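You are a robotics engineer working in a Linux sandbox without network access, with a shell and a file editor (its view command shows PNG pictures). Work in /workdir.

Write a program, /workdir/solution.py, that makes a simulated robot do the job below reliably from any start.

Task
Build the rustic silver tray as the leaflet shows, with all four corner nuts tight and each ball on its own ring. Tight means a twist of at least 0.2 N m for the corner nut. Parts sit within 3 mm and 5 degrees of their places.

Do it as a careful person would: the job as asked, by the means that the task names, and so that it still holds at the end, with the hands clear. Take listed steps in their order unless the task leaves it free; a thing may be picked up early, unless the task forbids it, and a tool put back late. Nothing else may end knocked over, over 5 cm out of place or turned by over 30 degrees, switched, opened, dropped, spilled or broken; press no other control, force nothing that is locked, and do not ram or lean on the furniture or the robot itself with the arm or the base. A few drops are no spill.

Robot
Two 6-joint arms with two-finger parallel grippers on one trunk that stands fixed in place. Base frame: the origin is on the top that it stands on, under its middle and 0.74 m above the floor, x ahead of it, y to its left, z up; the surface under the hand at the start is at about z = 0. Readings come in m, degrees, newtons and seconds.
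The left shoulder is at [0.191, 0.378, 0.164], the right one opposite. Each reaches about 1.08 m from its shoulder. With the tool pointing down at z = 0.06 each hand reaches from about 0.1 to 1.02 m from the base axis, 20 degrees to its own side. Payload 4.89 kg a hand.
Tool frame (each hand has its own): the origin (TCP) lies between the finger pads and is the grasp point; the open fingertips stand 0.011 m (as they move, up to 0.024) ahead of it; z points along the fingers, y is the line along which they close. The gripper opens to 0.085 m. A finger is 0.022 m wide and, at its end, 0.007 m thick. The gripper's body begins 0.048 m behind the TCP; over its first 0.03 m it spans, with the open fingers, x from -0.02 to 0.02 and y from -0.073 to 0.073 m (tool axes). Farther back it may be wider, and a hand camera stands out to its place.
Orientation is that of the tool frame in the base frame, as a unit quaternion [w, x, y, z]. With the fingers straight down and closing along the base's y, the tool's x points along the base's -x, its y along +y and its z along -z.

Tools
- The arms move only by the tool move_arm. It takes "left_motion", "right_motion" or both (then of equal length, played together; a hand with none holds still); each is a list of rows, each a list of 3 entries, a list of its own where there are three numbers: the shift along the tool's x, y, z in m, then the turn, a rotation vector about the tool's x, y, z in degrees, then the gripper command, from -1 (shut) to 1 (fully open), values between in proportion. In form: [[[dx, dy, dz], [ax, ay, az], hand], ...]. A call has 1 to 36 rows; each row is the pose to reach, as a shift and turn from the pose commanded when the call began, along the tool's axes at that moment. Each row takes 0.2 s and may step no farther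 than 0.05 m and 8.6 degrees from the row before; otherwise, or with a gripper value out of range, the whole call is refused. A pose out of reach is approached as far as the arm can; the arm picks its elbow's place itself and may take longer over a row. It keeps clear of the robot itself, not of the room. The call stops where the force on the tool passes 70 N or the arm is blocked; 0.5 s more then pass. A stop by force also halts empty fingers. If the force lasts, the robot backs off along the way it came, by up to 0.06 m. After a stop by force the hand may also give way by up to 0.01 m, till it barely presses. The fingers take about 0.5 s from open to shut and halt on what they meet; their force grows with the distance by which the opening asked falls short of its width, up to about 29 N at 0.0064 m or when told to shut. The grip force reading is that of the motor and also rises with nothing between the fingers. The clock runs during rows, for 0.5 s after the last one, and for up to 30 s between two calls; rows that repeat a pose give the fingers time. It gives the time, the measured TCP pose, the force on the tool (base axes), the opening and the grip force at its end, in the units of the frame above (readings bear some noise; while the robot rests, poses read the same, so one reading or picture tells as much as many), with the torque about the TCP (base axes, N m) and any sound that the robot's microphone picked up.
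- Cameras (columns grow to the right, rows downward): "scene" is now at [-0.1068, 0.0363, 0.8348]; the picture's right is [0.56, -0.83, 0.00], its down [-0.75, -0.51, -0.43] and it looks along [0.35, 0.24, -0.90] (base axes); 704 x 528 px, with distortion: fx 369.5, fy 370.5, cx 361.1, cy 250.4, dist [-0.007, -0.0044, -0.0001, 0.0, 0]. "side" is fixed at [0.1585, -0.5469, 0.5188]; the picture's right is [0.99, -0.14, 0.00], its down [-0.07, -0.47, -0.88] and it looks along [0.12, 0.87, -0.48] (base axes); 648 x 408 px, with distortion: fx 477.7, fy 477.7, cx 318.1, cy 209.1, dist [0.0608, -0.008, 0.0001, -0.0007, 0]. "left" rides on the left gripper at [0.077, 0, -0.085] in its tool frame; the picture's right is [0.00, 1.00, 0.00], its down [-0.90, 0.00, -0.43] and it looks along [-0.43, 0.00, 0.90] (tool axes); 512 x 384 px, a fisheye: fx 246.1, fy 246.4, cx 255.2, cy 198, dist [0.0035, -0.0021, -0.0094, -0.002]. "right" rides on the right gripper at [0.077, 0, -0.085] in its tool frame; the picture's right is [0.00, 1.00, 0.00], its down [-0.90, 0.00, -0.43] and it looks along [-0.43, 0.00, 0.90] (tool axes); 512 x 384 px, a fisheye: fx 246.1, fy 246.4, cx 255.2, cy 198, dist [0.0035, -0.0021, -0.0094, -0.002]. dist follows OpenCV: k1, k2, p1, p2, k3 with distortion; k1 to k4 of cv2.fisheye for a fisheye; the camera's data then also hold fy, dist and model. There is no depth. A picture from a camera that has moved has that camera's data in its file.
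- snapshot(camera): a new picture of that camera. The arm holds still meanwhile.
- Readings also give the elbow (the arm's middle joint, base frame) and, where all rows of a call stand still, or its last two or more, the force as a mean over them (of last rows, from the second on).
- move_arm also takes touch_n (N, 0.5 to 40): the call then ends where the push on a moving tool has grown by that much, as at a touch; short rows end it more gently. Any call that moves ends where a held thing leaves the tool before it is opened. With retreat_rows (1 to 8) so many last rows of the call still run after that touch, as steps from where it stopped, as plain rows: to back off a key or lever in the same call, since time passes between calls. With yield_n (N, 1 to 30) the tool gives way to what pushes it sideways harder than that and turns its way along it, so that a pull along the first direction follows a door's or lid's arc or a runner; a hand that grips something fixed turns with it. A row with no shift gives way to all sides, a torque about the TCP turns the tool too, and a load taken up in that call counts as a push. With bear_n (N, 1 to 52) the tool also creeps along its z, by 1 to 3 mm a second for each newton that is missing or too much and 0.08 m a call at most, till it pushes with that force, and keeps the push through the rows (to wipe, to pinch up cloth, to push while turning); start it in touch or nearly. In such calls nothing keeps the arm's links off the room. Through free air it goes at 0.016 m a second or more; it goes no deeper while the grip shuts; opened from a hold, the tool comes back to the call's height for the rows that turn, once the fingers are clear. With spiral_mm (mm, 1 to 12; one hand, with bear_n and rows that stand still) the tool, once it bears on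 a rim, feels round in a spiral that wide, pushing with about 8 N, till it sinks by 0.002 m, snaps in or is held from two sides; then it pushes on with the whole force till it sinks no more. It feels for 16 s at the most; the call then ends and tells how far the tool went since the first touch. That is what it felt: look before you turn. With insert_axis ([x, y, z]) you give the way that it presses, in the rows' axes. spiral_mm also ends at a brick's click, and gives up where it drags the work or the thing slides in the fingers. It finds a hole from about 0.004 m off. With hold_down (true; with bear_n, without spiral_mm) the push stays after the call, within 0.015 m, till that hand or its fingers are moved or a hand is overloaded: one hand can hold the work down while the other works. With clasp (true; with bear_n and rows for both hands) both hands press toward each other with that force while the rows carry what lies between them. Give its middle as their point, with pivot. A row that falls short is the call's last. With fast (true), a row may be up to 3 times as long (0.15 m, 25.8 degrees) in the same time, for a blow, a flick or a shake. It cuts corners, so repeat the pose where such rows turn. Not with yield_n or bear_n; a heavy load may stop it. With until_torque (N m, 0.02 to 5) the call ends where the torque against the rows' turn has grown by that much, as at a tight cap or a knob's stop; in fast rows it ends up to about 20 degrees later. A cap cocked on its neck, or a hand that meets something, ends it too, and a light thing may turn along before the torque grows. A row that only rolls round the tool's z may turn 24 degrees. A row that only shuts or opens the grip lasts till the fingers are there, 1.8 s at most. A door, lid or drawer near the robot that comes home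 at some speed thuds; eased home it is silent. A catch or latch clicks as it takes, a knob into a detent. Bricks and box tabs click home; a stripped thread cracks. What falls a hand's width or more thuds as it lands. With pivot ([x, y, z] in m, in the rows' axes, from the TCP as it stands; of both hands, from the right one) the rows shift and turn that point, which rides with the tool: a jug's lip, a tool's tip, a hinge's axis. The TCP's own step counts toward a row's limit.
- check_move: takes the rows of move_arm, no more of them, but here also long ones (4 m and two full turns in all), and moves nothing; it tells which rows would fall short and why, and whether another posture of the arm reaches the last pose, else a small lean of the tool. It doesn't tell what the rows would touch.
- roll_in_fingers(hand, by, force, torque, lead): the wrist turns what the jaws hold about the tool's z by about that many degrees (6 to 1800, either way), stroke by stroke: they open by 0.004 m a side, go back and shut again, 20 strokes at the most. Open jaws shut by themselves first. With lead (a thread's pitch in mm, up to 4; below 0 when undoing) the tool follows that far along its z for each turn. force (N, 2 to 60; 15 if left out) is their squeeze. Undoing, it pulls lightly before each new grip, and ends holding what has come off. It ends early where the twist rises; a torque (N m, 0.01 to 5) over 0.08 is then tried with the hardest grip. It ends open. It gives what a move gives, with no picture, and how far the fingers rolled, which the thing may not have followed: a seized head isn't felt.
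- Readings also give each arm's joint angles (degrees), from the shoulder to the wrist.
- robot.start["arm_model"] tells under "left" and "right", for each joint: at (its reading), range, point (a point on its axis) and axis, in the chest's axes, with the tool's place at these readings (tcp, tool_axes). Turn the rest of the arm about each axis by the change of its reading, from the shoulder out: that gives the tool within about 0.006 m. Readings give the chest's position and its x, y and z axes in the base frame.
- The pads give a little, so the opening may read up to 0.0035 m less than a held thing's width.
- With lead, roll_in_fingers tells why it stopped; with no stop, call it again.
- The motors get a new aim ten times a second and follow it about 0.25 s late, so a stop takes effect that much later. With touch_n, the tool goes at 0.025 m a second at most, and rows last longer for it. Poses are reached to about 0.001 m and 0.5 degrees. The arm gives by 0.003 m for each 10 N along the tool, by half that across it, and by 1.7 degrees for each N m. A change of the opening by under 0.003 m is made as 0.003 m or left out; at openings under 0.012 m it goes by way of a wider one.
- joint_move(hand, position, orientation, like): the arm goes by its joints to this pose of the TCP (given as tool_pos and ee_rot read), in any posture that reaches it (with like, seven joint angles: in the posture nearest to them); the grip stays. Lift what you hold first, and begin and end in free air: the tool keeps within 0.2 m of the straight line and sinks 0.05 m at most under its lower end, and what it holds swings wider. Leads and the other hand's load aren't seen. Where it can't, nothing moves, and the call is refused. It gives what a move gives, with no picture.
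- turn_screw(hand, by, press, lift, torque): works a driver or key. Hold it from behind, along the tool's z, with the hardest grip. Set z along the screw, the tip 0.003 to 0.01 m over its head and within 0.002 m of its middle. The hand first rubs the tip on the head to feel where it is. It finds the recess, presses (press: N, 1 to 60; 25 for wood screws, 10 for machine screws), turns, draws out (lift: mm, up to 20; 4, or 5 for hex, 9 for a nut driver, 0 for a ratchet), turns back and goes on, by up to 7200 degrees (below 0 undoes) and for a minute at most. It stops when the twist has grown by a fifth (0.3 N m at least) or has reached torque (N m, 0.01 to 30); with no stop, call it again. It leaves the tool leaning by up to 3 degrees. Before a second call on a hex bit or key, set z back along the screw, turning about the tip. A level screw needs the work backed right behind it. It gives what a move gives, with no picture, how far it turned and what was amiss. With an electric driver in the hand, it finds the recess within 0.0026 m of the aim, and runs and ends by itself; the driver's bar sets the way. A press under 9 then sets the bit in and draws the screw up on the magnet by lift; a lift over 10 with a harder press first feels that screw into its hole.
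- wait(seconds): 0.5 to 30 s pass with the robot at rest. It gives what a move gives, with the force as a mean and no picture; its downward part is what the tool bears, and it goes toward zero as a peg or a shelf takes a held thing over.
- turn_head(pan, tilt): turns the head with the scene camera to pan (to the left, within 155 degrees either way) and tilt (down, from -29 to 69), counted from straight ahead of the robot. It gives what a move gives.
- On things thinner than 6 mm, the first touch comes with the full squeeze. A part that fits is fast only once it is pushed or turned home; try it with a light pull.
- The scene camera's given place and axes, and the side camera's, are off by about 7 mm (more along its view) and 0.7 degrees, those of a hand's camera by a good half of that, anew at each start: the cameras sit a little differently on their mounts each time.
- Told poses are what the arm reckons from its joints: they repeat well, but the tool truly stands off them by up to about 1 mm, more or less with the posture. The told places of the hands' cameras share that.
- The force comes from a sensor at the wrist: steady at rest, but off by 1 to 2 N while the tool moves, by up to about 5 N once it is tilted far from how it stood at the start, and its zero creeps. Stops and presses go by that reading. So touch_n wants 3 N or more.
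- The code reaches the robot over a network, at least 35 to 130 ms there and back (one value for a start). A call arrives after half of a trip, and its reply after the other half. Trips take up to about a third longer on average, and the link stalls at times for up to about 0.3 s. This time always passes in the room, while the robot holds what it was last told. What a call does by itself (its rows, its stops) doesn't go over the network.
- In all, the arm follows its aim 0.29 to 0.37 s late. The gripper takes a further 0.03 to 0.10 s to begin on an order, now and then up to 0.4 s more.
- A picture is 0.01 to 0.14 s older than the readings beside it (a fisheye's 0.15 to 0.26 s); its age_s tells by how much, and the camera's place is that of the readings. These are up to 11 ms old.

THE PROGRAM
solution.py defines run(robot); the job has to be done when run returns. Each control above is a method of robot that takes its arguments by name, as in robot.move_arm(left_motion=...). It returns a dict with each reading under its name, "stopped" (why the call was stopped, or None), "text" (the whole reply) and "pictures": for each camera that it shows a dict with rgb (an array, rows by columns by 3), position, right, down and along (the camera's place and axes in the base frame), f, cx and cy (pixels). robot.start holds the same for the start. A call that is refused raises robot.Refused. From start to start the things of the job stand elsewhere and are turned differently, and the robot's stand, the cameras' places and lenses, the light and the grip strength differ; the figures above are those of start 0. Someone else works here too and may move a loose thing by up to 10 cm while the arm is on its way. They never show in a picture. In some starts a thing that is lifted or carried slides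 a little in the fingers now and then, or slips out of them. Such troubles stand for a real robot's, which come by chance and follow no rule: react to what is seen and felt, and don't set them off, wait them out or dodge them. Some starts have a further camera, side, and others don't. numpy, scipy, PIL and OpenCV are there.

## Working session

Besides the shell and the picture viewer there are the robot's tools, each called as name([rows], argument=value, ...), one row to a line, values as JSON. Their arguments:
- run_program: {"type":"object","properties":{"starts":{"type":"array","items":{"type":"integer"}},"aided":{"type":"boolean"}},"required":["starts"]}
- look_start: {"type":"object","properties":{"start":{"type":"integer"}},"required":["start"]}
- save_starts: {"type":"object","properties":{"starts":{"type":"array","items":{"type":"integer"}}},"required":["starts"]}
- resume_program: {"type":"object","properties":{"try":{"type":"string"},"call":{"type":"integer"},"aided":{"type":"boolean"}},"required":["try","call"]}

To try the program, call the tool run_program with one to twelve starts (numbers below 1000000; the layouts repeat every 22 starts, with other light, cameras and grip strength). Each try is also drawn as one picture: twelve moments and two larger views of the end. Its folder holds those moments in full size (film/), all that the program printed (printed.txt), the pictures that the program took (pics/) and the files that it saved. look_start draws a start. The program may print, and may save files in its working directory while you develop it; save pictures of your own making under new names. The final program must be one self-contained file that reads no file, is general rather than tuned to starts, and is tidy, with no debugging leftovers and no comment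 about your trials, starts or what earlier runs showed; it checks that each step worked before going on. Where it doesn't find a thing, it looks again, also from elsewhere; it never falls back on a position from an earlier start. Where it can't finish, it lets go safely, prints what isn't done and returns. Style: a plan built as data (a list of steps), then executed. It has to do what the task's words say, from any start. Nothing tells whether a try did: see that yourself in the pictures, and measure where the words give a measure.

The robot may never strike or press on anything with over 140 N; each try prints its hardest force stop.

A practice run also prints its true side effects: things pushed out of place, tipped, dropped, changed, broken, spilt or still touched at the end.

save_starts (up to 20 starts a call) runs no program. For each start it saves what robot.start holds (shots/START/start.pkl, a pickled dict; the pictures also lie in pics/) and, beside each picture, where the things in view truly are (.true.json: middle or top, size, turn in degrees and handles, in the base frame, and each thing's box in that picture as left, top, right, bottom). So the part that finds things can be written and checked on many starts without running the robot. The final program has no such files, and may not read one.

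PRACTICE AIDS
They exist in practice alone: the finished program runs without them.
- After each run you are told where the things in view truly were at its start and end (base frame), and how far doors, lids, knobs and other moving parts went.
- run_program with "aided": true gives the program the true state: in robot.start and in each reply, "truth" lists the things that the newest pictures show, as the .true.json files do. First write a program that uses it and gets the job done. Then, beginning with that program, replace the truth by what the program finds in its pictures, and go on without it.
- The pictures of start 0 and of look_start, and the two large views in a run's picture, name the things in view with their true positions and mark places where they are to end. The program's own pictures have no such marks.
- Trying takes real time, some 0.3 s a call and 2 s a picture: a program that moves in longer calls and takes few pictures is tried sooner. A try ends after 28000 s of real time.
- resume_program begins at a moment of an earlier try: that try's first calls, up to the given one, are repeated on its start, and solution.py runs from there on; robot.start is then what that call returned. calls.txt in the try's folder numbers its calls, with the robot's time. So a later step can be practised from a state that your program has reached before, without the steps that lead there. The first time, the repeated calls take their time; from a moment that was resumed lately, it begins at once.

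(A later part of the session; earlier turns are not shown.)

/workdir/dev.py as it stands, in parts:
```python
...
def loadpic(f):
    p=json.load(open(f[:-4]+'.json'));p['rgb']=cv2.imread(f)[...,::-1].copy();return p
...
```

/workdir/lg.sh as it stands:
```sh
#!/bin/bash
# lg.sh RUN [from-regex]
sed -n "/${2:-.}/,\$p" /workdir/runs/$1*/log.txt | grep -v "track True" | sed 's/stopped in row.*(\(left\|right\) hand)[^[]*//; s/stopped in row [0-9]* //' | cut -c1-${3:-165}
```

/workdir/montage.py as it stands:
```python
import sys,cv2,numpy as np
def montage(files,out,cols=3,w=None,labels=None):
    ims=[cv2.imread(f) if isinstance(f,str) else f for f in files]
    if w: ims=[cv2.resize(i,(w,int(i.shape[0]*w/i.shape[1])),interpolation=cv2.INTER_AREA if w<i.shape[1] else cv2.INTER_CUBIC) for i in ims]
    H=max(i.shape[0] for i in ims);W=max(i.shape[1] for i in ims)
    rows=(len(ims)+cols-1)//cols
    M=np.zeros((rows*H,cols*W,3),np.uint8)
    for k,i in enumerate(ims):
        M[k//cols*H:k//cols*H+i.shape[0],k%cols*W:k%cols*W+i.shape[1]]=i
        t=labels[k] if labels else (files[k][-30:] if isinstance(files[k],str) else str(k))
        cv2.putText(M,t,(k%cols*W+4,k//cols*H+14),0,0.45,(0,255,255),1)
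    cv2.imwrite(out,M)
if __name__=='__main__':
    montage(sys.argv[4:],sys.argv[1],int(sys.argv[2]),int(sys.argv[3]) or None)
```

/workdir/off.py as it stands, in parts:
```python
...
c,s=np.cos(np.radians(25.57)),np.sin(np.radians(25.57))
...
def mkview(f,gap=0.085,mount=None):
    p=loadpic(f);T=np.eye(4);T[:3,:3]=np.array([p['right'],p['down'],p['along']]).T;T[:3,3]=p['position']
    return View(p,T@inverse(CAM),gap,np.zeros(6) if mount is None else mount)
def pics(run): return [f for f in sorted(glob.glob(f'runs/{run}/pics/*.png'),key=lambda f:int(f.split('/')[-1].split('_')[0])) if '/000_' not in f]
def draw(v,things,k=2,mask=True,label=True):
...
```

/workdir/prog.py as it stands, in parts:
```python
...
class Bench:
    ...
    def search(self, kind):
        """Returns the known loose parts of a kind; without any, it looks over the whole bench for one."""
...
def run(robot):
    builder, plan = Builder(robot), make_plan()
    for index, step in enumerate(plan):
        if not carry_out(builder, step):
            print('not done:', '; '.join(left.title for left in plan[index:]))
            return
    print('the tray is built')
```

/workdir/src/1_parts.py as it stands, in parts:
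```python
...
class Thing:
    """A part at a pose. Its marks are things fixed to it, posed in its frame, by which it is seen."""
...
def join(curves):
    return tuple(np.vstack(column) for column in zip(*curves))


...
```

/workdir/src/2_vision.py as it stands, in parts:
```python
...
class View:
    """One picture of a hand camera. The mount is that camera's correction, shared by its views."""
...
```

run_program(starts=[7,3,0,10,17,8], aided=true)

```text
start 7: the program ran to its end; ended at 1698 s after 781 calls; force stops 0; side effects: none; picture: runs/024_start7/film.png
truly, at the start (base frame, m): plank floor middle [0.247, 0.333, 0.035], turned -91.0 degrees; long slat middle [0.268, 0.53, 0.014], turned 0.0 degrees; long slat middle [0.268, 0.576, 0.014], turned 0.0 degrees; long slat middle [0.268, 0.622, 0.014], turned 0.0 degrees; long slat middle [0.268, 0.668, 0.014], turned 0.0 degrees; short slat middle [0.253, 0.714, 0.014], turned 0.0 degrees; short slat middle [0.315, 0.779, 0.014], turned 17.0 degrees; tray handle middle [0.253, 0.132, 0.03], turned 0.0 degrees; tray handle middle [0.253, 0.082, 0.03], turned 0.0 degrees; ball ring middle [0.185, 0.039, 0.016], turned 92.0 degrees; white plastered ball middle [0.158, -0.093, 0.033], turned -90.0 degrees; ball ring middle [0.2, -0.028, 0.016], turned 105.0 degrees; large silver ball middle [0.231, -0.093, 0.039], turned -90.0 degrees; ball ring middle [0.322, -0.029, 0.016], turned -90.0 degrees; small silver ball middle [0.304, -0.093, 0.029], turned -90.0 degrees; ball ring middle [0.395, -0.029, 0.016], turned -90.0 degrees
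truly, at the end (base frame, m): plank floor middle [0.342, 0.317, 0.035], turned -91.0 degrees; long slat middle [0.266, 0.318, 0.018], turned -91.0 degrees; long slat middle [0.267, 0.318, 0.042], turned -91.0 degrees; long slat middle [0.416, 0.316, 0.042], turned -91.0 degrees; long slat middle [0.416, 0.316, 0.018], turned 89.0 degrees; short slat middle [0.343, 0.441, 0.03], turned 179.0 degrees; short slat middle [0.34, 0.192, 0.03], turned -1.0 degrees; tray handle middle [0.34, 0.192, 0.07], turned -1.0 degrees; tray handle middle [0.343, 0.442, 0.07], turned 179.0 degrees; ball ring middle [0.185, 0.039, 0.016], turned 92.0 degrees; white plastered ball middle [0.158, -0.093, 0.033], turned -90.0 degrees; ball ring middle [0.2, -0.028, 0.016], turned 105.0 degrees; large silver ball middle [0.231, -0.093, 0.039], turned -90.0 degrees; ball ring middle [0.322, -0.029, 0.016], turned -90.0 degrees; small silver ball middle [0.304, -0.093, 0.029], turned -90.0 degrees; ball ring middle [0.395, -0.029, 0.016], turned -90.0 degrees
501 cap nut 4: the cap nut is never where it was last seen
597 cap nut 4: the cap nut is never where it was last seen
693 cap nut 4: the cap nut is never where it was last seen
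779 cap nut 4: the cap nut is never where it was last seen
FAILED at 13 cap nut 4
real 1158

start 3: the program ran to its end; ended at 947 s after 411 calls; force stops 0; side effects: none; picture: runs/024_start3/film.png
truly, at the start (base frame, m): plank floor middle [0.308, -0.23, 0.035], turned -159.0 degrees; long slat middle [0.368, -0.02, 0.014], turned 0.0 degrees; long slat middle [0.368, 0.026, 0.014], turned 0.0 degrees; long slat middle [0.368, 0.072, 0.014], turned 0.0 degrees; long slat middle [0.368, 0.118, 0.014], turned 0.0 degrees; short slat middle [0.353, 0.164, 0.014], turned 0.0 degrees; short slat middle [0.348, 0.247, 0.012], turned 161.0 degrees; tray handle middle [0.353, -0.418, 0.03], turned 0.0 degrees; tray handle middle [0.353, -0.468, 0.03], turned 0.0 degrees; ball ring middle [0.276, -0.579, 0.016], turned -90.0 degrees; white plastered ball middle [0.258, -0.643, 0.033], turned -90.0 degrees; ball ring middle [0.349, -0.579, 0.016], turned -90.0 degrees; large silver ball middle [0.331, -0.643, 0.039], turned -90.0 degrees; ball ring middle [0.422, -0.579, 0.016], turned -90.0 degrees; small silver ball middle [0.404, -0.643, 0.029], turned -90.0 degrees; ball ring middle [0.495, -0.579, 0.016], turned -90.0 degrees
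truly, at the end (base frame, m): plank floor middle [0.365, -0.204, 0.035], turned 152.0 degrees; long slat middle [0.401, -0.138, 0.018], turned 152.0 degrees; long slat middle [0.33, -0.27, 0.018], turned 152.0 degrees; long slat middle [0.342, 0.085, 0.014], turned 2.0 degrees; long slat middle [0.368, 0.118, 0.014], turned 0.0 degrees; short slat middle [0.476, -0.263, 0.03], turned 62.0 degrees; short slat middle [0.364, 0.3, 0.011], turned 175.0 degrees; tray handle middle [0.353, -0.418, 0.03], turned 0.0 degrees; tray handle middle [0.353, -0.468, 0.03], turned 0.0 degrees; ball ring middle [0.276, -0.579, 0.016], turned -90.0 degrees; white plastered ball middle [0.258, -0.643, 0.033], turned -90.0 degrees; ball ring middle [0.349, -0.579, 0.016], turned -90.0 degrees; large silver ball middle [0.331, -0.643, 0.039], turned -90.0 degrees; ball ring middle [0.422, -0.579, 0.016], turned -90.0 degrees; small silver ball middle [0.404, -0.643, 0.029], turned -90.0 degrees; ball ring middle [0.495, -0.579, 0.016], turned -90.0 degrees
56 layer 1: long slat 1: the fingers met something on the way down to the long slat
111 layer 2: short slat 1: the right arm did not get to [0.35 0.25 0.11]: stopped in row 5 (right hand): the held thing left the tool; the commanded pose is now the measured one
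205 layer 2: short slat 2: no loose short slat is in sight
273 layer 2: short slat 2: no loose short slat is in sight
341 layer 2: short slat 2: no loose short slat is in sight
409 layer 2: short slat 2: no loose short slat is in sight
FAILED at 5 layer 2: short slat 2
real 552

start 0: the program ran to its end; ended at 1486 s after 683 calls; force stops 0; side effects: none; picture: runs/024_start0/film.png
truly, at the start (base frame, m): plank floor middle [0.296, 0.332, 0.035], turned -89.0 degrees; long slat middle [0.318, 0.53, 0.014], turned 0.0 degrees; long slat middle [0.318, 0.576, 0.014], turned 0.0 degrees; long slat middle [0.318, 0.622, 0.014], turned 0.0 degrees; long slat middle [0.318, 0.668, 0.014], turned 0.0 degrees; short slat middle [0.303, 0.714, 0.014], turned 0.0 degrees; short slat middle [0.353, 0.778, 0.014], turned 174.0 degrees; tray handle middle [0.303, 0.132, 0.03], turned 0.0 degrees; tray handle middle [0.303, 0.082, 0.03], turned 0.0 degrees; ball ring middle [0.177, -0.024, 0.016], turned 119.0 degrees; white plastered ball middle [0.208, -0.093, 0.033], turned -90.0 degrees; ball ring middle [0.299, -0.029, 0.016], turned -90.0 degrees; large silver ball middle [0.281, -0.093, 0.039], turned -90.0 degrees; ball ring middle [0.372, -0.029, 0.016], turned -90.0 degrees; small silver ball middle [0.354, -0.093, 0.029], turned -90.0 degrees; ball ring middle [0.445, -0.029, 0.016], turned -90.0 degrees
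truly, at the end (base frame, m): plank floor middle [0.368, 0.342, 0.035], turned -93.0 degrees; long slat middle [0.294, 0.346, 0.042], turned -94.0 degrees; long slat middle [0.443, 0.337, 0.042], turned -94.0 degrees; long slat middle [0.293, 0.346, 0.018], turned 86.0 degrees; long slat middle [0.443, 0.337, 0.018], turned 86.0 degrees; short slat middle [0.361, 0.218, 0.03], turned -4.0 degrees; short slat middle [0.376, 0.466, 0.03], turned -4.0 degrees; tray handle middle [0.361, 0.217, 0.07], turned -4.0 degrees; tray handle middle [0.376, 0.467, 0.07], turned 177.0 degrees; ball ring middle [0.385, 0.423, 0.02], turned -124.0 degrees; white plastered ball middle [0.385, 0.423, 0.044], turned -3.0 degrees; ball ring middle [0.387, 0.314, 0.02], turned -168.0 degrees; large silver ball middle [0.281, -0.093, 0.039], turned -90.0 degrees; ball ring middle [0.348, 0.37, 0.02], turned -108.0 degrees; small silver ball middle [0.354, -0.093, 0.029], turned -90.0 degrees; ball ring middle [0.35, 0.261, 0.02], turned 177.0 degrees
600 large silver ball: the tray has moved
629 large silver ball: the tray has moved
654 large silver ball: the tray has moved
677 large silver ball: the tray has moved
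FAILED at 19 large silver ball
real 1093

start 10: the program ran to its end; ended at 1960 s after 956 calls; force stops 0; side effects: none; picture: runs/024_start10/film.png
truly, at the start (base frame, m): plank floor middle [0.293, -0.224, 0.035], turned -17.0 degrees; long slat middle [0.368, -0.02, 0.014], turned 0.0 degrees; long slat middle [0.368, 0.026, 0.014], turned 0.0 degrees; long slat middle [0.368, 0.072, 0.014], turned 0.0 degrees; long slat middle [0.368, 0.118, 0.014], turned 0.0 degrees; short slat middle [0.353, 0.164, 0.014], turned 0.0 degrees; short slat middle [0.267, 0.243, 0.01], turned 0.0 degrees; tray handle middle [0.353, -0.418, 0.03], turned 0.0 degrees; tray handle middle [0.353, -0.468, 0.03], turned 0.0 degrees; ball ring middle [0.276, -0.579, 0.016], turned -90.0 degrees; white plastered ball middle [0.229, -0.661, 0.031], turned 56.0 degrees; ball ring middle [0.349, -0.579, 0.016], turned -90.0 degrees; large silver ball middle [0.331, -0.643, 0.039], turned -90.0 degrees; ball ring middle [0.422, -0.579, 0.016], turned -90.0 degrees; small silver ball middle [0.404, -0.643, 0.029], turned -90.0 degrees; ball ring middle [0.495, -0.579, 0.016], turned -90.0 degrees
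truly, at the end (base frame, m): plank floor middle [0.364, -0.209, 0.035], turned -34.0 degrees; long slat middle [0.323, -0.272, 0.018], turned 147.0 degrees; long slat middle [0.323, -0.271, 0.042], turned 146.0 degrees; long slat middle [0.406, -0.147, 0.018], turned 146.0 degrees; long slat middle [0.406, -0.147, 0.042], turned 146.0 degrees; short slat middle [0.468, -0.278, 0.03], turned -124.0 degrees; short slat middle [0.26, -0.14, 0.03], turned -123.0 degrees; tray handle middle [0.26, -0.14, 0.07], turned -124.0 degrees; tray handle middle [0.468, -0.278, 0.07], turned -124.0 degrees; ball ring middle [0.399, -0.207, 0.02], turned -18.0 degrees; white plastered ball middle [0.229, -0.661, 0.031], turned 56.0 degrees; ball ring middle [0.303, -0.154, 0.02], turned 12.0 degrees; large silver ball middle [0.331, -0.643, 0.039], turned -90.0 degrees; ball ring middle [0.331, -0.212, 0.02], turned -48.0 degrees; small silver ball middle [0.404, -0.643, 0.029], turned -90.0 degrees; ball ring middle [0.426, -0.265, 0.02], turned -123.0 degrees
624 ring 4: the tray is not in sight
746 ring 4: the ring is never where it was last seen
812 ring 4: the ring is never where it was last seen
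954 ring 4: the ring is never where it was last seen
FAILED at 17 ring 4
real 1316

start 17: the program ran to its end; ended at 1121 s after 481 calls; force stops 0; side effects: none; picture: runs/024_start17/film.png
truly, at the start (base frame, m): plank floor middle [0.312, 0.328, 0.035], turned -92.0 degrees; long slat middle [0.318, 0.53, 0.014], turned 0.0 degrees; long slat middle [0.318, 0.576, 0.014], turned 0.0 degrees; long slat middle [0.318, 0.622, 0.014], turned 0.0 degrees; long slat middle [0.318, 0.668, 0.014], turned 0.0 degrees; short slat middle [0.303, 0.714, 0.014], turned 0.0 degrees; short slat middle [0.356, 0.801, 0.012], turned 150.0 degrees; tray handle middle [0.303, 0.132, 0.03], turned 0.0 degrees; tray handle middle [0.303, 0.082, 0.03], turned 0.0 degrees; ball ring middle [0.226, -0.029, 0.016], turned -90.0 degrees; white plastered ball middle [0.208, -0.093, 0.033], turned -90.0 degrees; ball ring middle [0.299, -0.029, 0.016], turned -90.0 degrees; large silver ball middle [0.281, -0.093, 0.039], turned -90.0 degrees; ball ring middle [0.372, -0.029, 0.016], turned -90.0 degrees; small silver ball middle [0.354, -0.093, 0.029], turned -90.0 degrees; ball ring middle [0.434, -0.006, 0.016], turned 165.0 degrees
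truly, at the end (base frame, m): plank floor middle [0.374, 0.352, 0.035], turned -91.0 degrees; long slat middle [0.299, 0.352, 0.043], turned -91.0 degrees; long slat middle [0.45, 0.351, 0.03], turned -91.0 degrees; long slat middle [0.3, 0.353, 0.018], turned 89.0 degrees; long slat middle [0.449, 0.351, 0.018], turned 89.0 degrees; short slat middle [0.375, 0.476, 0.037], turned 179.0 degrees; short slat middle [0.372, 0.227, 0.037], turned 0.0 degrees; tray handle middle [0.303, 0.132, 0.03], turned 0.0 degrees; tray handle middle [0.303, 0.082, 0.03], turned 0.0 degrees; ball ring middle [0.226, -0.029, 0.016], turned -90.0 degrees; white plastered ball middle [0.208, -0.093, 0.033], turned -90.0 degrees; ball ring middle [0.299, -0.029, 0.016], turned -90.0 degrees; large silver ball middle [0.281, -0.093, 0.039], turned -90.0 degrees; ball ring middle [0.372, -0.029, 0.016], turned -90.0 degrees; small silver ball middle [0.354, -0.093, 0.029], turned -90.0 degrees; ball ring middle [0.434, -0.006, 0.016], turned 165.0 degrees
82 layer 1: long slat 2: the left arm did not get to [0.46 0.32 0.1 ]: stopped in row 6 (left hand): the held thing left the tool; the commanded pose is now the measured one
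181 layer 2: short slat 2: the left arm did not get to [0.38 0.22 0.17]: stopped in row 6 (left hand): the held thing left the tool; the commanded pose is now the measured one
193 layer 2: short slat 2: the left arm did not get to [0.42 0.79 0.11]: stopped in row 5 (left hand): the held thing left the tool; the commanded pose is now the measured one
205 layer 2: short slat 2: the fingers missed the short slat
275 layer 3: long slat 2: no arm can bring the long slat to its place
343 layer 3: long slat 2: no loose long slat is in sight
411 layer 3: long slat 2: no loose long slat is in sight
479 layer 3: long slat 2: no loose long slat is in sight
FAILED at 7 layer 3: long slat 2
real 662

start 8: the program ran to its end; ended at 1732 s after 809 calls; force stops 0; side effects: none; picture: runs/024_start8/film.png
truly, at the start (base frame, m): plank floor middle [0.311, -0.226, 0.035], turned -163.0 degrees; long slat middle [0.368, -0.024, 0.014], turned 1.0 degrees; long slat middle [0.367, 0.022, 0.014], turned 1.0 degrees; long slat middle [0.366, 0.068, 0.014], turned 1.0 degrees; long slat middle [0.365, 0.114, 0.014], turned 1.0 degrees; short slat middle [0.349, 0.16, 0.014], turned 1.0 degrees; short slat middle [0.349, 0.206, 0.014], turned 1.0 degrees; tray handle middle [0.353, -0.418, 0.03], turned 0.0 degrees; tray handle middle [0.353, -0.468, 0.03], turned 0.0 degrees; ball ring middle [0.227, -0.559, 0.016], turned -90.0 degrees; white plastered ball middle [0.258, -0.643, 0.033], turned -90.0 degrees; ball ring middle [0.489, -0.472, 0.016], turned 83.0 degrees; large silver ball middle [0.331, -0.643, 0.039], turned -90.0 degrees; ball ring middle [0.422, -0.579, 0.016], turned -90.0 degrees; small silver ball middle [0.404, -0.643, 0.029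], turned -90.0 degrees; ball ring middle [0.495, -0.579, 0.016], turned -90.0 degrees
truly, at the end (base frame, m): plank floor middle [0.374, -0.22, 0.035], turned 141.0 degrees; long slat middle [0.326, -0.278, 0.042], turned -39.0 degrees; long slat middle [0.42, -0.162, 0.042], turned 141.0 degrees; long slat middle [0.327, -0.278, 0.018], turned 141.0 degrees; long slat middle [0.42, -0.161, 0.018], turned 141.0 degrees; short slat middle [0.471, -0.298, 0.03], turned -129.0 degrees; short slat middle [0.276, -0.142, 0.03], turned 51.0 degrees; tray handle middle [0.276, -0.141, 0.07], turned -129.0 degrees; tray handle middle [0.471, -0.298, 0.07], turned 51.0 degrees; ball ring middle [0.43, -0.28, 0.02], turned 81.0 degrees; white plastered ball middle [0.318, -0.16, 0.044], turned 50.0 degrees; ball ring middle [0.34, -0.221, 0.02], turned 149.0 degrees; large silver ball middle [0.34, -0.221, 0.051], turned -8.0 degrees; ball ring middle [0.318, -0.16, 0.02], turned 6.0 degrees; small silver ball middle [0.404, -0.643, 0.029], turned -90.0 degrees; ball ring middle [0.407, -0.221, 0.02], turned -38.0 degrees
647 large silver ball: the tray has moved
671 large silver ball: the large silver ball does not sit at its place
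739 large silver ball: no loose large silver ball is in sight
807 large silver ball: no loose large silver ball is in sight
FAILED at 19 large silver ball
real 1211
```

```bash
cd /workdir && ./lg.sh 024_start17 "step 2" 175 | grep -v "done:" | head -95
```

```text
[48] == step 2 layer 1: long slat 1 clock 170.9 real 149
[48] choose long slat left cost 1.13 (316.7,622.6,9.7 y0.11 t0.2) tool (286.8,622.6,37.5 y0.11 t0.2) -> (303.6,320.9,39.8 y88.88 t0.0)
[52]   examine True (317.3,622.7,9.4 y0.03 t1.7) 0.90
[58]   held [-30.45   1.29  27.97   0.    -0.     0.18] 0.96 gap 0.0218 TRUE-est [-0.4 -1.3  1.8] tilt 0
[60]   held [-30.45   1.29  27.97   0.    -0.     0.18] 0.96 gap 0.0218 TRUE-est [-0.2 -2.   6.3] tilt 5
[64]   held [-30.45   1.29  27.97   0.    -0.     0.18] 0.96 gap 0.0218 TRUE-est [ 0.2 -1.4  5.6] tilt 5
[64]   misfit 0.62 line_up 0.96 [ 0.21  0.13 64.56  0.   -0.16  0.21]
[66]   bear held z 56.0 grip 19.8 F[ 0.1 -1.1  3. ] M[ 0.18  0.05 -0.04] gap 0.0218
[67]   bear held z 51.5 grip 19.4 F[ 0.5 -0.3  2.8] M[ 0.06  0.07 -0.03] gap 0.0218
[68]   touch (305.4,320.9,43.1 y89.11 t0.2) dz 5.2
[68]   slip_on True held z 15.2 grip 20.1 F[ 0.5 -0.1  1. ] M[-0.06  0.02  0.02] gap 0.0218
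[70] == step 3 layer 1: long slat 2 clock 217.6 real 173
[70] choose long slat left cost 1.48 (316.5,668.4,9.7 y0.01 t0.0) tool (286.5,668.4,37.5 y0.01 t0.0) -> (453.9,318.3,39.8 y88.81 t0.0)
[74]   examine True (317.4,668.6,9.1 y0.03 t1.9) 0.91
[79]   held [-29.55   1.13  27.74  -0.    -0.     0.22] 0.96 gap 0.0218 TRUE-est [-0.1 -0.8  1.5] tilt 0
[81]   held [-29.55   1.13  27.74  -0.    -0.     0.22] 0.96 gap 0.0218 TRUE-est [-0.3 -1.8  4.4] tilt 3
[82]   STOP 
[82] ## layer 1: long slat 2: the left arm did not get to [0.46 0.32 0.1 ]: 
[86]   note [('long slat', '(454.9,349.0,12.2 y-90.34 t0.8)', np.float64(0.77))]
[87] choose long slat left cost 3.06 (316.6,576.7,9.4 y0.10 t0.1) tool (286.6,576.7,37.2 y0.10 t0.1) -> (454.7,380.2,39.4 y-90.73 t0.0)
[91]   examine True (317.2,576.7,8.9 y0.11 t1.3) 0.92
[96]   held [-30.54   0.96  27.2    0.     0.    -0.07] 0.93 gap 0.0218 TRUE-est [-0.2 -1.1  0.6] tilt 0
[98]   misfit 2.42 inspect 0.59 [ 2.26  0.   -1.96 -0.    2.93 -0.  ]
[98]   held [-28.28   0.95  29.16  -0.    -2.93  -0.07] 0.59 gap 0.0218 TRUE-est [-2.7 -1.  -1.1] tilt 1
[100]   held [-28.28   0.95  29.16  -0.    -2.93  -0.07] 0.59 gap 0.0218 TRUE-est [-2.6 -0.8 -1.5] tilt 3
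[100]   misfit 0.25 line_up 0.59 [-0.24  0.06 65.06  0.17  0.17  0.  ]
[101]   touch (454.4,376.5,98.3 y-90.64 t2.4) dz 4.8
[102]   bear held z 52.5 grip 19.4 F[ 0.  -0.1  0. ] M[ 0.03 -0.04 -0.03] gap 0.0218
[103]   touch (454.8,376.6,51.8 y-90.64 t2.4) dz 11.5
[104]   bear held z 21.3 grip 19.9 F[-0.1  0.1  3.7] M[-0.06  0.03 -0.02] gap 0.0218
[105]   touch (454.5,376.2,51.5 y-90.64 t2.4) dz 11.2
[106]   bear held z 21.1 grip 19.8 F[-0.3  0.4  3.9] M[-0.1   0.03  0.  ] gap 0.0218
[107]   touch (454.2,376.2,50.7 y-90.64 t2.5) dz 10.4
[107]   slip_on False held z 20.3 grip 19.8 F[ 0.1 -0.4  0.1] M[ 0.06  0.01 -0.01] gap 0.0218
[110]   held [-28.28   0.95  29.16  -0.    -2.93  -0.07] 0.59 gap 0.0218 TRUE-est [-2.8 -0.6 -4.1] tilt 1
[112]   held [-28.28   0.95  29.16  -0.    -2.93  -0.07] 0.59 gap 0.0218 TRUE-est [-2.8 -0.7 -3.8] tilt 1
[112]   misfit 0.31 line_up 0.59 [ 0.21  0.22 64.79  0.09 -0.07 -0.01]
[113]   touch (453.5,375.6,96.4 y-90.65 t2.8) dz 2.8
[114]   bear held z 46.5 grip 19.3 F[ 0.  -0.2  0.2] M[ 0.04  0.01 -0.02] gap 0.0218
[115]   touch (453.5,375.3,50.5 y-90.65 t2.8) dz 10.0
[116]   bear held z 19.9 grip 19.6 F[-0.1 -0.3  3.9] M[ 0.03  0.04 -0.03] gap 0.0218
[117]   touch (453.5,375.3,49.8 y-90.65 t2.8) dz 9.3
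[118]   bear held z 19.0 grip 19.8 F[0.5 0.3 2.9] M[ 0.1  -0.02 -0.17] gap 0.0218
[119]   touch (453.4,375.4,49.5 y-90.65 t2.8) dz 9.0
[119]   slip_on False held z 19.0 grip 20.1 F[0.4 0.1 0.6] M[-0.07  0.   -0.01] gap 0.0218
[122]   held [-28.28   0.95  29.16  -0.    -2.93  -0.07] 0.59 gap 0.0218 TRUE-est [-2.9 -0.6 -5.4] tilt 0
[125]   held [-28.28   0.95  29.16  -0.    -2.93  -0.07] 0.59 gap 0.0218 TRUE-est [-3.4 -0.6 -5.3] tilt 0
[125]   misfit 0.36 line_up 0.59 [ 0.33 -0.01 65.28 -0.07 -0.07  0.05]
[126]   touch (452.3,373.5,96.0 y-90.65 t2.9) dz 2.4
[127]   bear held z 48.4 grip 20.1 F[ 0.  -0.1  0. ] M[ 0.01  0.   -0.01] gap 0.0218
[128]   touch (452.3,373.1,49.2 y-90.65 t2.9) dz 8.6
[129]   bear held z 18.4 grip 19.8 F[-0.3  0.4  4.2] M[-0.03  0.03 -0.02] gap 0.0218
[130]   touch (452.2,373.1,48.7 y-90.57 t3.0) dz 8.1
[131]   bear held z 17.9 grip 20.2 F[-0.1 -0.4  4. ] M[0.06 0.04 0.  ] gap 0.0218
[132]   touch (452.2,373.6,47.6 y-90.57 t3.0) dz 7.0
[132]   slip_on True held z 17.0 grip 19.7 F[0.3 0.1 0.2] M[-0.03  0.06 -0.01] gap 0.0218
[134] == step 4 layer 2: short slat 1 clock 358.8 real 257
[134] choose short slat left cost 0.93 (301.8,714.8,8.7 y0.15 t0.1) tool (301.8,714.8,36.5 y0.15 t0.1) -> (378.8,472.1,51.4 y179.45 t0.0)
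[138]   examine True (302.1,714.7,7.7 y0.19 t0.5) 0.91
[143]   held [-0.39  1.66 27.87 -0.    0.   -0.02] 0.88 gap 0.0218 TRUE-est [-0.5 -1.4 -0.8] tilt 0
[145]   misfit 2.54 inspect 0.15 [ 2.53  0.    0.   -0.    0.94 -0.  ]
[145]   held [-0.39  1.66 27.87  0.    0.   -0.02] 0.88 gap 0.0218 TRUE-est [-0.6 -1.3  2.3] tilt 1
[147]   held [-0.39  1.66 27.87  0.    0.   -0.02] 0.88 gap 0.0218 TRUE-est [ 0.  -1.3  2.4] tilt 1
[147]   misfit 0.56 line_up 0.88 [-0.42  0.07 52.17  0.12 -0.11  0.23]
[148]   touch (378.5,471.1,100.2 y179.66 t0.1) dz 9.3
[149]   bear held z 53.1 grip 20.1 F[-0.1  0.2 -0.1] M[-0.04  0.   -0.01] gap 0.0218
[150]   touch (378.7,471.7,60.5 y179.31 t0.3) dz 10.6
[151]   bear held z 32.5 grip 19.4 F[-1.1  0.5  3.8] M[0.04 0.03 0.  ] gap 0.0218
[152]   touch (378.5,471.4,60.1 y179.31 t0.3) dz 10.2
[153]   bear held z 32.1 grip 20.0 F[-0.2 -1.   3.5] M[0.11 0.07 0.01] gap 0.0218
[154]   touch (378.8,471.2,59.3 y179.31 t0.2) dz 9.4
[154]   slip_on False held z 31.4 grip 19.7 F[ 0.8 -0.3 -0.4] M[0.05 0.03 0.  ] gap 0.0218
[157]   misfit 3.75 inspect 0.10 [ 3.55 -0.   -1.5   0.    4.    0.  ]
[157]   held [-0.39  1.66 27.87  0.   -0.   -0.02] 0.88 gap 0.0218 TRUE-est [-0.6 -1.4  0. ] tilt 4
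[160]   held [-0.39  1.66 27.87  0.   -0.   -0.02] 0.88 gap 0.0218 TRUE-est [-0.7 -1.5  0.2] tilt 4
[160]   misfit 0.92 line_up 0.88 [ 0.59  0.53 53.09 -0.23 -0.   -0.14]
[162]   held [-0.39  1.66 27.87  0.   -0.   -0.02] 0.88 gap 0.0218 TRUE-est [-0.1 -1.8 -0.1] tilt 4
[162]   misfit 0.41 line_up 0.88 [-0.06  0.23 52.8  -0.23 -0.   -0.14]
[163]   touch (377.8,474.3,98.0 y179.31 t0.2) dz 7.1
[164]   bear held z 54.2 grip 19.8 F[-0.1 -0.9  0.4] M[ 0.11 -0.01  0.01] gap 0.0218
[165]   touch (377.7,474.1,57.6 y179.31 t0.2) dz 7.7
[166]   bear held z 29.5 grip 20.5 F[-0.1 -0.7  3.8] M[0.06 0.04 0.02] gap 0.0218
[167]   touch (377.9,473.9,57.4 y179.31 t0.3) dz 7.5
[168]   bear held z 29.4 grip 19.9 F[-0.3 -0.6  3.5] M[ 0.1   0.04 -0.01] gap 0.0218
[169]   touch (378.3,473.9,56.6 y179.31 t0.2) dz 6.7
[169]   slip_on True held z 28.7 grip 19.8 F[ 0.9 -0.6 -0.9] M[ 0.1   0.06 -0.01] gap 0.0218
[171] == step 5 layer 2: short slat 2 clock 440.0 real 305
[171] choose short slat left cost 1.05 (355.8,801.8,7.2 y-28.92 t0.1) tool (355.7,801.8,34.9 y-28.92 t0.1) -> (374.8,221.9,51.9 y-0.53 t0.0)
[175]   examine True (355.7,801.5,6.3 y-29.81 t3.8) 0.80
[180]   held [-0.31  0.97 27.67 -0.    0.   -0.04] 0.67 gap 0.0222 TRUE-est [-1.4 -1.2  0.2] tilt 6
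[181]   SOUND ['heard: thud']
[181]   STOP 
[181] ## layer 2: short slat 2: the left arm did not get to [0.38 0.22 0.17]: 
[184]   note [('short slat', '(419.9,788.0,7.4 y86.36 t4.1)', np.float64(0.64))]
[185] choose short slat left cost 2.41 (419.9,788.0,7.4 y86.36 t4.1) tool (420.0,789.9,35.0 y86.36 t4.1) -> (374.8,221.9,51.9 y179.47 t0.0)
```

```bash
cd /workdir && cat > slides.py <<'E'
import sys,re,glob
for r in sorted(glob.glob(f'runs/{sys.argv[1]}*')):
    L=open(r+'/log.txt').read().split('\n');g=re.search(r'grip ([\d.]+)','\n'.join(L))
    print(r,'grip',g and g.group(1));out=''
    for l in L:
        if 'choose' in l: out+=' | '+l.split()[2][:2]+':'
        m=re.search(r'TRUE-est \[(.*)\] tilt (\S+)',l)
        if m: x,y,z=map(float,m.group(1).split());out+=f' {z:.0f}'+(f'/{m.group(2)}°' if m.group(2)!='0' and 'ball' not in l else '')+(f'x{x:.0f}' if abs(x)>1.5 else '')
        if 'left the tool' in l and 'STOP' in l: out+=' DROP'
    print(re.sub(r'( \| \w\w:)+(?= \|)','',out))
E
python3 slides.py 024; grep -h calib runs/024_*/log.txt | cut -c1-110
```

```text
runs/024_start0 grip 29.2
 | lo: 1 1/1° 1/1° | lo: 1 1/1° 1/1° | sh: 1 2 1 | sh: 1 2/1° 1/1° 1/1° 2/1° | lo: 1 2/1° 2/2° 1/1° | lo: 1 0/1°x2 0/1°x2 | ha: 1 1 1 1 | ha: 1 1 1 | ri: 1 2 1 | ri: 1 1/1° 1 | ri: -1x2 -0x2 0/1°x2 | ri: 1 1/1° 0 | wh: 0/1° 0/1° 0/1° | la: 1/1° 1/1° 1/1° | la: 1/2° 1/2° 2/2° | la: 1/1° 1/1° 1/1° | la: -0/3° 0/2° 1/2°x2
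runs/024_start10 grip 25.7
 | lo: 0 1/1° -0/1° | lo: 1 1/1° 1/1° 1/1° | sh: 1 1/1° 1/1° | sh: 1/28° 2/14° 2/14° | lo: 0 0/1° 1/1° | lo: 1 1 1 2 | ha: 1 1 1 0 | ha: 2 2 1 | ri: -0 -1/1° -1/1° | ri: 0/1° 1 -0 | ri: 1 1 1 | ri: 0/1° 0/1° 0 | ri:
runs/024_start17 grip 19.8
 | lo: 2 6/5° 6/5° | lo: 2 4/3° DROP | lo: 1 -1/1°x-3 -2/3°x-3 -4/1°x-3 -4/1°x-3 -5x-3 -5x-3 | sh: -1 2/1° 2/1° 0/4° 0/4° -0/4° | sh: 0/6° DROP | sh: DROP | sh: 1 1 0 -2/4° -2/4° | lo: 2 1 1
runs/024_start3 grip 30.4
 | lo: 0 1/1° 0 | lo: 1 3/2° 3/1° | sh: DROP | sh: 0 -0 -0
runs/024_start7 grip 41.2
 | lo: 1 1 2 | lo: 1 1 1 | sh: 1 1/1° 2/1° | sh: 1 1/1° 1/1° | lo: 2 2/1° 2 | lo: 1 1 1 | ha: 1 1/1° 1/1° | ha: 0 0 1/1° | ca:
runs/024_start8 grip 39.5
 | lo: 1 1 1 | lo: 1 2/1° 3/1° 3/1° | sh: 1 0 0 | sh: 1 1/1° 0/1° | lo: 1 0 0 | lo: 0 0 -0 0 | ha: -0 1 0 | ha: 0 0 0 | ri: 0 -3x3 -2x4 | ri: -1 -0 -0 | ri: -0x2 -0/1°x2 -1 | ri: -1x2 -2 -0/2° | wh: 1/1° 1/1° -5/1°x3 -5/1°x3 | la: 1/1° -5/1° -7/1°x4 | la: 1/8° 1/8° 1/8°
[28] calib right [-5.26  0.48  6.15  0.02 -0.21 -0.4 ] (297.5,332.3,0.0 y-89.02 t0.0) 0.91
[38] calib left [-0.18  1.51  3.09 -0.12  0.04 -0.09] (295.2,332.5,0.0 y-88.85 t0.0) 0.93
[29] calib left [ 0.28  0.56  2.02 -0.32  0.75  0.09] (292.4,-223.6,0.0 y-17.47 t0.0) 0.93
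[40] calib right [ 4.93  0.66 -3.98 -0.29 -0.44 -0.09] (292.8,-223.6,0.0 y-17.31 t0.0) 0.92
[28] calib right [-0.55 -1.18 -3.49 -0.27  0.18  0.46] (312.2,327.5,0.0 y88.18 t0.0) 0.92
[38] calib left [-3.48  0.83 -3.99 -0.06  0.26 -0.29] (311.3,328.8,0.0 y88.28 t0.0) 0.91
[29] calib left [ 1.64  2.39 -7.58 -0.48  0.08  0.33] (308.4,-229.8,0.0 y20.66 t0.0) 0.93
[40] calib right [ 0.66  1.87 -1.92  0.31  0.15 -0.54] (308.4,-230.5,0.0 y20.74 t0.0) 0.93
[28] calib right [ 1.43  2.47  4.54 -0.12  0.09 -0.06] (246.4,332.9,0.0 y-90.80 t0.0) 0.93
[38] calib left [-0.58  0.4  -8.84  0.16 -0.24  0.19] (246.9,333.4,0.0 y-90.58 t0.0) 0.93
[29] calib left [-0.1   3.47 -1.41 -0.3  -0.04 -0.26] (311.9,-225.4,0.0 y17.15 t0.0) 0.92
[40] calib right [ 4.56 -0.54  3.54 -0.    0.1  -0.56] (310.7,-226.2,0.0 y17.08 t0.0) 0.92
```

```bash
cd /workdir && ./lg.sh 024_start3 "step 2" 200 | grep -v "done:\|bear" | sed -n '1,9p;28,60p'
```

```text
[50] == step 2 layer 1: long slat 1 clock 165.3 real 135
[50] choose long slat right cost 1.50 (367.8,71.6,8.8 y-0.27 t0.3) tool (337.7,71.8,36.3 y-0.27 t0.3) -> (428.3,-152.8,39.7 y152.08 t0.0)
[54]   examine True (367.7,72.5,8.3 y-0.13 t0.4) 0.96
[56]   touch (338.3,72.7,43.1 y-0.11 t0.2) dz 7.0
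[56] ## layer 1: long slat 1: the fingers met something on the way down to the long slat
[59] choose long slat right cost 1.51 (367.3,-19.7,7.8 y-0.08 t0.1) tool (337.3,-19.7,35.4 y-0.08 t0.1) -> (428.3,-152.8,39.7 y152.08 t0.0)
[63]   examine True (367.8,-19.4,8.6 y-0.12 t1.1) 0.97
[68]   held [-31.13   0.29  27.54   0.    -0.     0.02] 0.91 gap 0.0221 TRUE-est [ 0.4 -1.   0.3] tilt 0
[70]   held [-31.13   0.29  27.54   0.    -0.     0.02] 0.91 gap 0.0221 TRUE-est [0.2 0.6 1. ] tilt 1
[107]   examine True (348.0,247.7,6.5 y-19.58 t3.5) 0.85
[111]   STOP 
[111] ## layer 2: short slat 1: the right arm did not get to [0.35 0.25 0.11]: 
[116]   note [('short slat', '(352.5,164.3,8.6 y0.04 t0.2)', np.float64(0.95))]
[118]   note [('short slat', '(353.0,164.3,7.9 y0.03 t0.0)', np.float64(0.95))]
[118] choose short slat right cost 1.73 (353.0,164.3,7.9 y0.03 t0.0) tool (353.0,164.3,35.6 y-179.97 t0.0) -> (477.5,-263.5,52.1 y-117.95 t0.0)
[122]   examine True (353.2,164.4,8.3 y-0.06 t0.7) 0.96
[128]   held [-0.31  0.66 28.31 -0.    0.    0.07] 0.90 gap 0.0221 TRUE-est [ 0.4 -0.3  0.4] tilt 0
[131]   held [-0.31  0.66 28.31 -0.    0.    0.07] 0.90 gap 0.0221 TRUE-est [-0.1 -1.2 -0.1] tilt 0
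[134]   held [-0.31  0.66 28.31 -0.    0.    0.07] 0.90 gap 0.0221 TRUE-est [-0.3 -1.  -0.2] tilt 0
[134]   misfit 0.61 line_up 0.90 [-0.5   0.32 51.91  0.12  0.2  -0.02]
[137]   touch (476.9,-262.7,52.5 y-117.90 t0.2) dz 2.2
[137]   slip_on True held z 24.2 grip 30.6 F[-0.8  0.4  0.7] M[-0.09 -0.12  0.01] gap 0.0221
[139] == step 5 layer 2: short slat 2 clock 331.8 real 219
[141]   note []
[143]   note [('handle', '(352.6,-419.2,8.0 y0.03 t0.2)', np.float64(0.75)), ('handle', '(352.6,-469.0,8.3 y0.04 t0.3)', np.float64(0.68))]
[145]   note [('handle', '(353.0,-419.2,8.3 y-0.11 t0.5)', np.float64(0.81)), ('handle', '(353.0,-468.8,8.5 y0.10 t0.3)', np.float64(0.7))]
[147]   note [('handle', '(353.1,-468.9,7.4 y-0.20 t0.1)', np.float64(0.72)), ('handle', '(352.9,-419.2,8.4 y-0.12 t0.1)', np.float64(0.66))]
[149]   note []
[153]   note []
[155]   note []
[157]   note []
[159]   note []
[161]   note []
[163]   note []
[165]   note []
[167]   note []
[169]   note []
[173]   note []
[175]   note []
[177]   note [('handle', '(353.0,-468.8,8.5 y-0.16 t0.2)', np.float64(0.73))]
[179]   note []
[181]   note []
```

```bash
cd /workdir && cat > vv.py <<'E'
"""vv.py cols width RUN:call[:crop] ... draws logged fits (crop = x0,y0,x1,y1); suffix r on call = raw"""
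import sys,pickle
from off import *
import devrun
def picfile(run,call):
    sn=[int(l.split()[0]) for l in open(run+'/calls.txt') if 'snapshot' in l];fs=pics(run[5:])
    return dict(zip(sn[::-1],fs[::-1]))[call]
def load(run,call):
    F=pickle.load(open(run+'/fits.pkl','rb'))
    fs=[f for f in F if f[0]==call]
    p=loadpic(picfile(run,call))
    if not fs: return mkview(picfile(run,call)),[]
    v=View(p,fs[-1][2],0.022,fs[-1][1]);v.clear=np.unpackbits(fs[-1][3])[:v.clear.size].reshape(v.clear.shape)
    K=devrun.KINDS;th={}
    for f in fs: th.setdefault((f[4],f[8]),Thing(K[f[4]],f[5],f[6],tuple(Thing(K[n],q) for n,q in f[7])))
    return v,list(th.values())
def rundir(s):
    a,b=s.split('.');return f'runs/{int(a):03d}_start{b}'
if __name__=='__main__':
    ims=[];lab=[]
    for a in sys.argv[3:]:
        a=a.split(':');raw=a[1].endswith('r');v,th=load(rundir(a[0]),int(a[1].rstrip('r')))
        crop=eval(a[2]) if len(a)>2 else None;k=4 if crop else 2
        im=draw(v,[] if raw else th,k,mask=not raw)
        if crop: im=im[crop[1]*k:crop[3]*k,crop[0]*k:crop[2]*k]
        ims.append(im);lab.append(a[0]+':'+a[1])
    montage(ims,'v/m1.png',int(sys.argv[1]),int(sys.argv[2]),lab)
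E
python3 vv.py 3 540 24.3:107 24.3:116r 24.17:175 24.17:180 24.17:184 24.17:60 ; ./lg.sh 024_start17 "^.184" 175 | grep -v "done:\|bear\|note \[\]" | head -22;  ./lg.sh 024_start10 "step 5" 175 | head -14
```

```text
[184]   note [('short slat', '(419.9,788.0,7.4 y86.36 t4.1)', np.float64(0.64))]
[185] choose short slat left cost 2.41 (419.9,788.0,7.4 y86.36 t4.1) tool (420.0,789.9,35.0 y86.36 t4.1) -> (374.8,221.9,51.9 y179.47 t0.0)
[189]   examine True (419.9,787.4,9.4 y85.58 t6.0) 0.85
[193]   STOP 
[193] ## layer 2: short slat 2: the left arm did not get to [0.42 0.79 0.11]: 
[197]   note [('short slat', '(418.4,792.9,7.0 y79.61 t2.3)', np.float64(0.81))]
[198] choose short slat left cost 2.73 (418.4,792.9,7.0 y79.61 t2.3) tool (418.6,794.0,34.7 y-100.39 t2.3) -> (374.8,221.9,51.9 y179.47 t0.0)
[202]   examine True (419.2,793.1,8.6 y79.63 t5.4) 0.84
[205] ## layer 2: short slat 2: the fingers missed the short slat
[208] choose short slat left cost 3.87 (419.2,793.1,8.6 y79.63 t5.4) tool (418.5,795.3,36.2 y79.50 t4.6) -> (374.8,221.9,51.9 y179.47 t0.0)
[214]   note [('short slat', '(439.8,882.3,6.7 y78.47 t2.0)', np.float64(0.86))]
[214]   examine False (419.2,793.1,8.6 y79.63 t5.4) 0.84
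[214] choose short slat left cost 7.17 (439.8,882.3,6.7 y78.47 t2.0) tool (437.0,868.6,35.0 y78.47 t2.0) -> (389.8,221.8,51.9 y179.47 t0.0)
[218]   examine False (440.5,885.1,0.7 y78.30 t4.7) 0.87
[218] choose short slat left cost 8.71 (440.5,885.1,0.7 y78.30 t4.7) tool (437.9,865.5,30.2 y-101.69 t12.1) -> (355.1,222.1,53.6 y179.47 t12.0)
[222]   examine True (441.7,885.1,0.8 y78.47 t0.2) 0.80
[227]   held [ 12.88  -0.46  32.84   0.   -12.    -0.04] 0.73 gap 0.0218 TRUE-est [-0.4  0.7  1. ] tilt 0
[229]   held [ 12.88  -0.46  32.84   0.   -12.    -0.04] 0.73 gap 0.0218 TRUE-est [-0.4  0.8  1. ] tilt 0
[231]   held [ 12.88  -0.46  32.84   0.   -12.    -0.04] 0.73 gap 0.0218 TRUE-est [-0.4  0.6  0.4] tilt 0
[231]   misfit 0.76 line_up 0.73 [ 0.25 -0.46 52.58 -0.08  0.07  0.2 ]
[234]   touch (355.0,225.3,59.3 y179.66 t12.3) dz 7.9
[236]   touch (355.0,225.5,59.0 y179.53 t12.3) dz 7.6
[110] == step 5 layer 2: short slat 2 clock 286.5 real 196
[110] choose short slat right cost 0.93 (266.1,246.1,5.7 y-0.14 t0.2) tool (266.2,246.1,33.5 y-0.14 t0.2) -> (256.9,-144.6,52.1 y-122.70 t0.0)
[114]   examine False (266.7,240.7,6.7 y0.64 t26.2) 0.73
[114] choose short slat right cost 0.93 (266.7,240.7,6.7 y0.64 t26.2) tool (267.3,248.3,33.2 y0.31 t13.1) -> (256.9,-144.6,52.1 y-122.70 t0.0)
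[118]   examine True (266.7,241.2,6.8 y0.50 t27.6) 0.74
[125]   held [ 0.45  0.81 27.75  0.   -0.    0.04] 0.50 gap 0.0229 TRUE-est [-0.2 -1.5  1.4] tilt 28
[127]   held [ 0.45  0.81 27.75  0.   -0.    0.04] 0.50 gap 0.0229 TRUE-est [ 0.8 -1.7  2. ] tilt 14
[129]   held [ 0.45  0.81 27.75  0.   -0.    0.04] 0.50 gap 0.0229 TRUE-est [ 0.9 -1.6  1.9] tilt 14
[129]   misfit 0.24 line_up 0.50 [ 0.14 -0.19 52.65  0.1  -0.06  0.  ]
[130]   touch (257.7,-144.3,100.3 y-122.51 t0.1) dz 9.6
[131]   bear held z 61.2 grip 26.2 F[1.  0.6 2.6] M[-0.1   0.14 -0.06] gap 0.0229
[132]   bear held z 58.3 grip 25.9 F[0.3 0.6 2.4] M[-0.09  0.07  0.01] gap 0.0223
[133]   bear held z 49.2 grip 26.1 F[-0.5  0.1  3.7] M[-0.06 -0.07 -0.01] gap 0.0223
[134]   touch (256.5,-144.2,53.6 y-122.51 t0.1) dz 3.9
```

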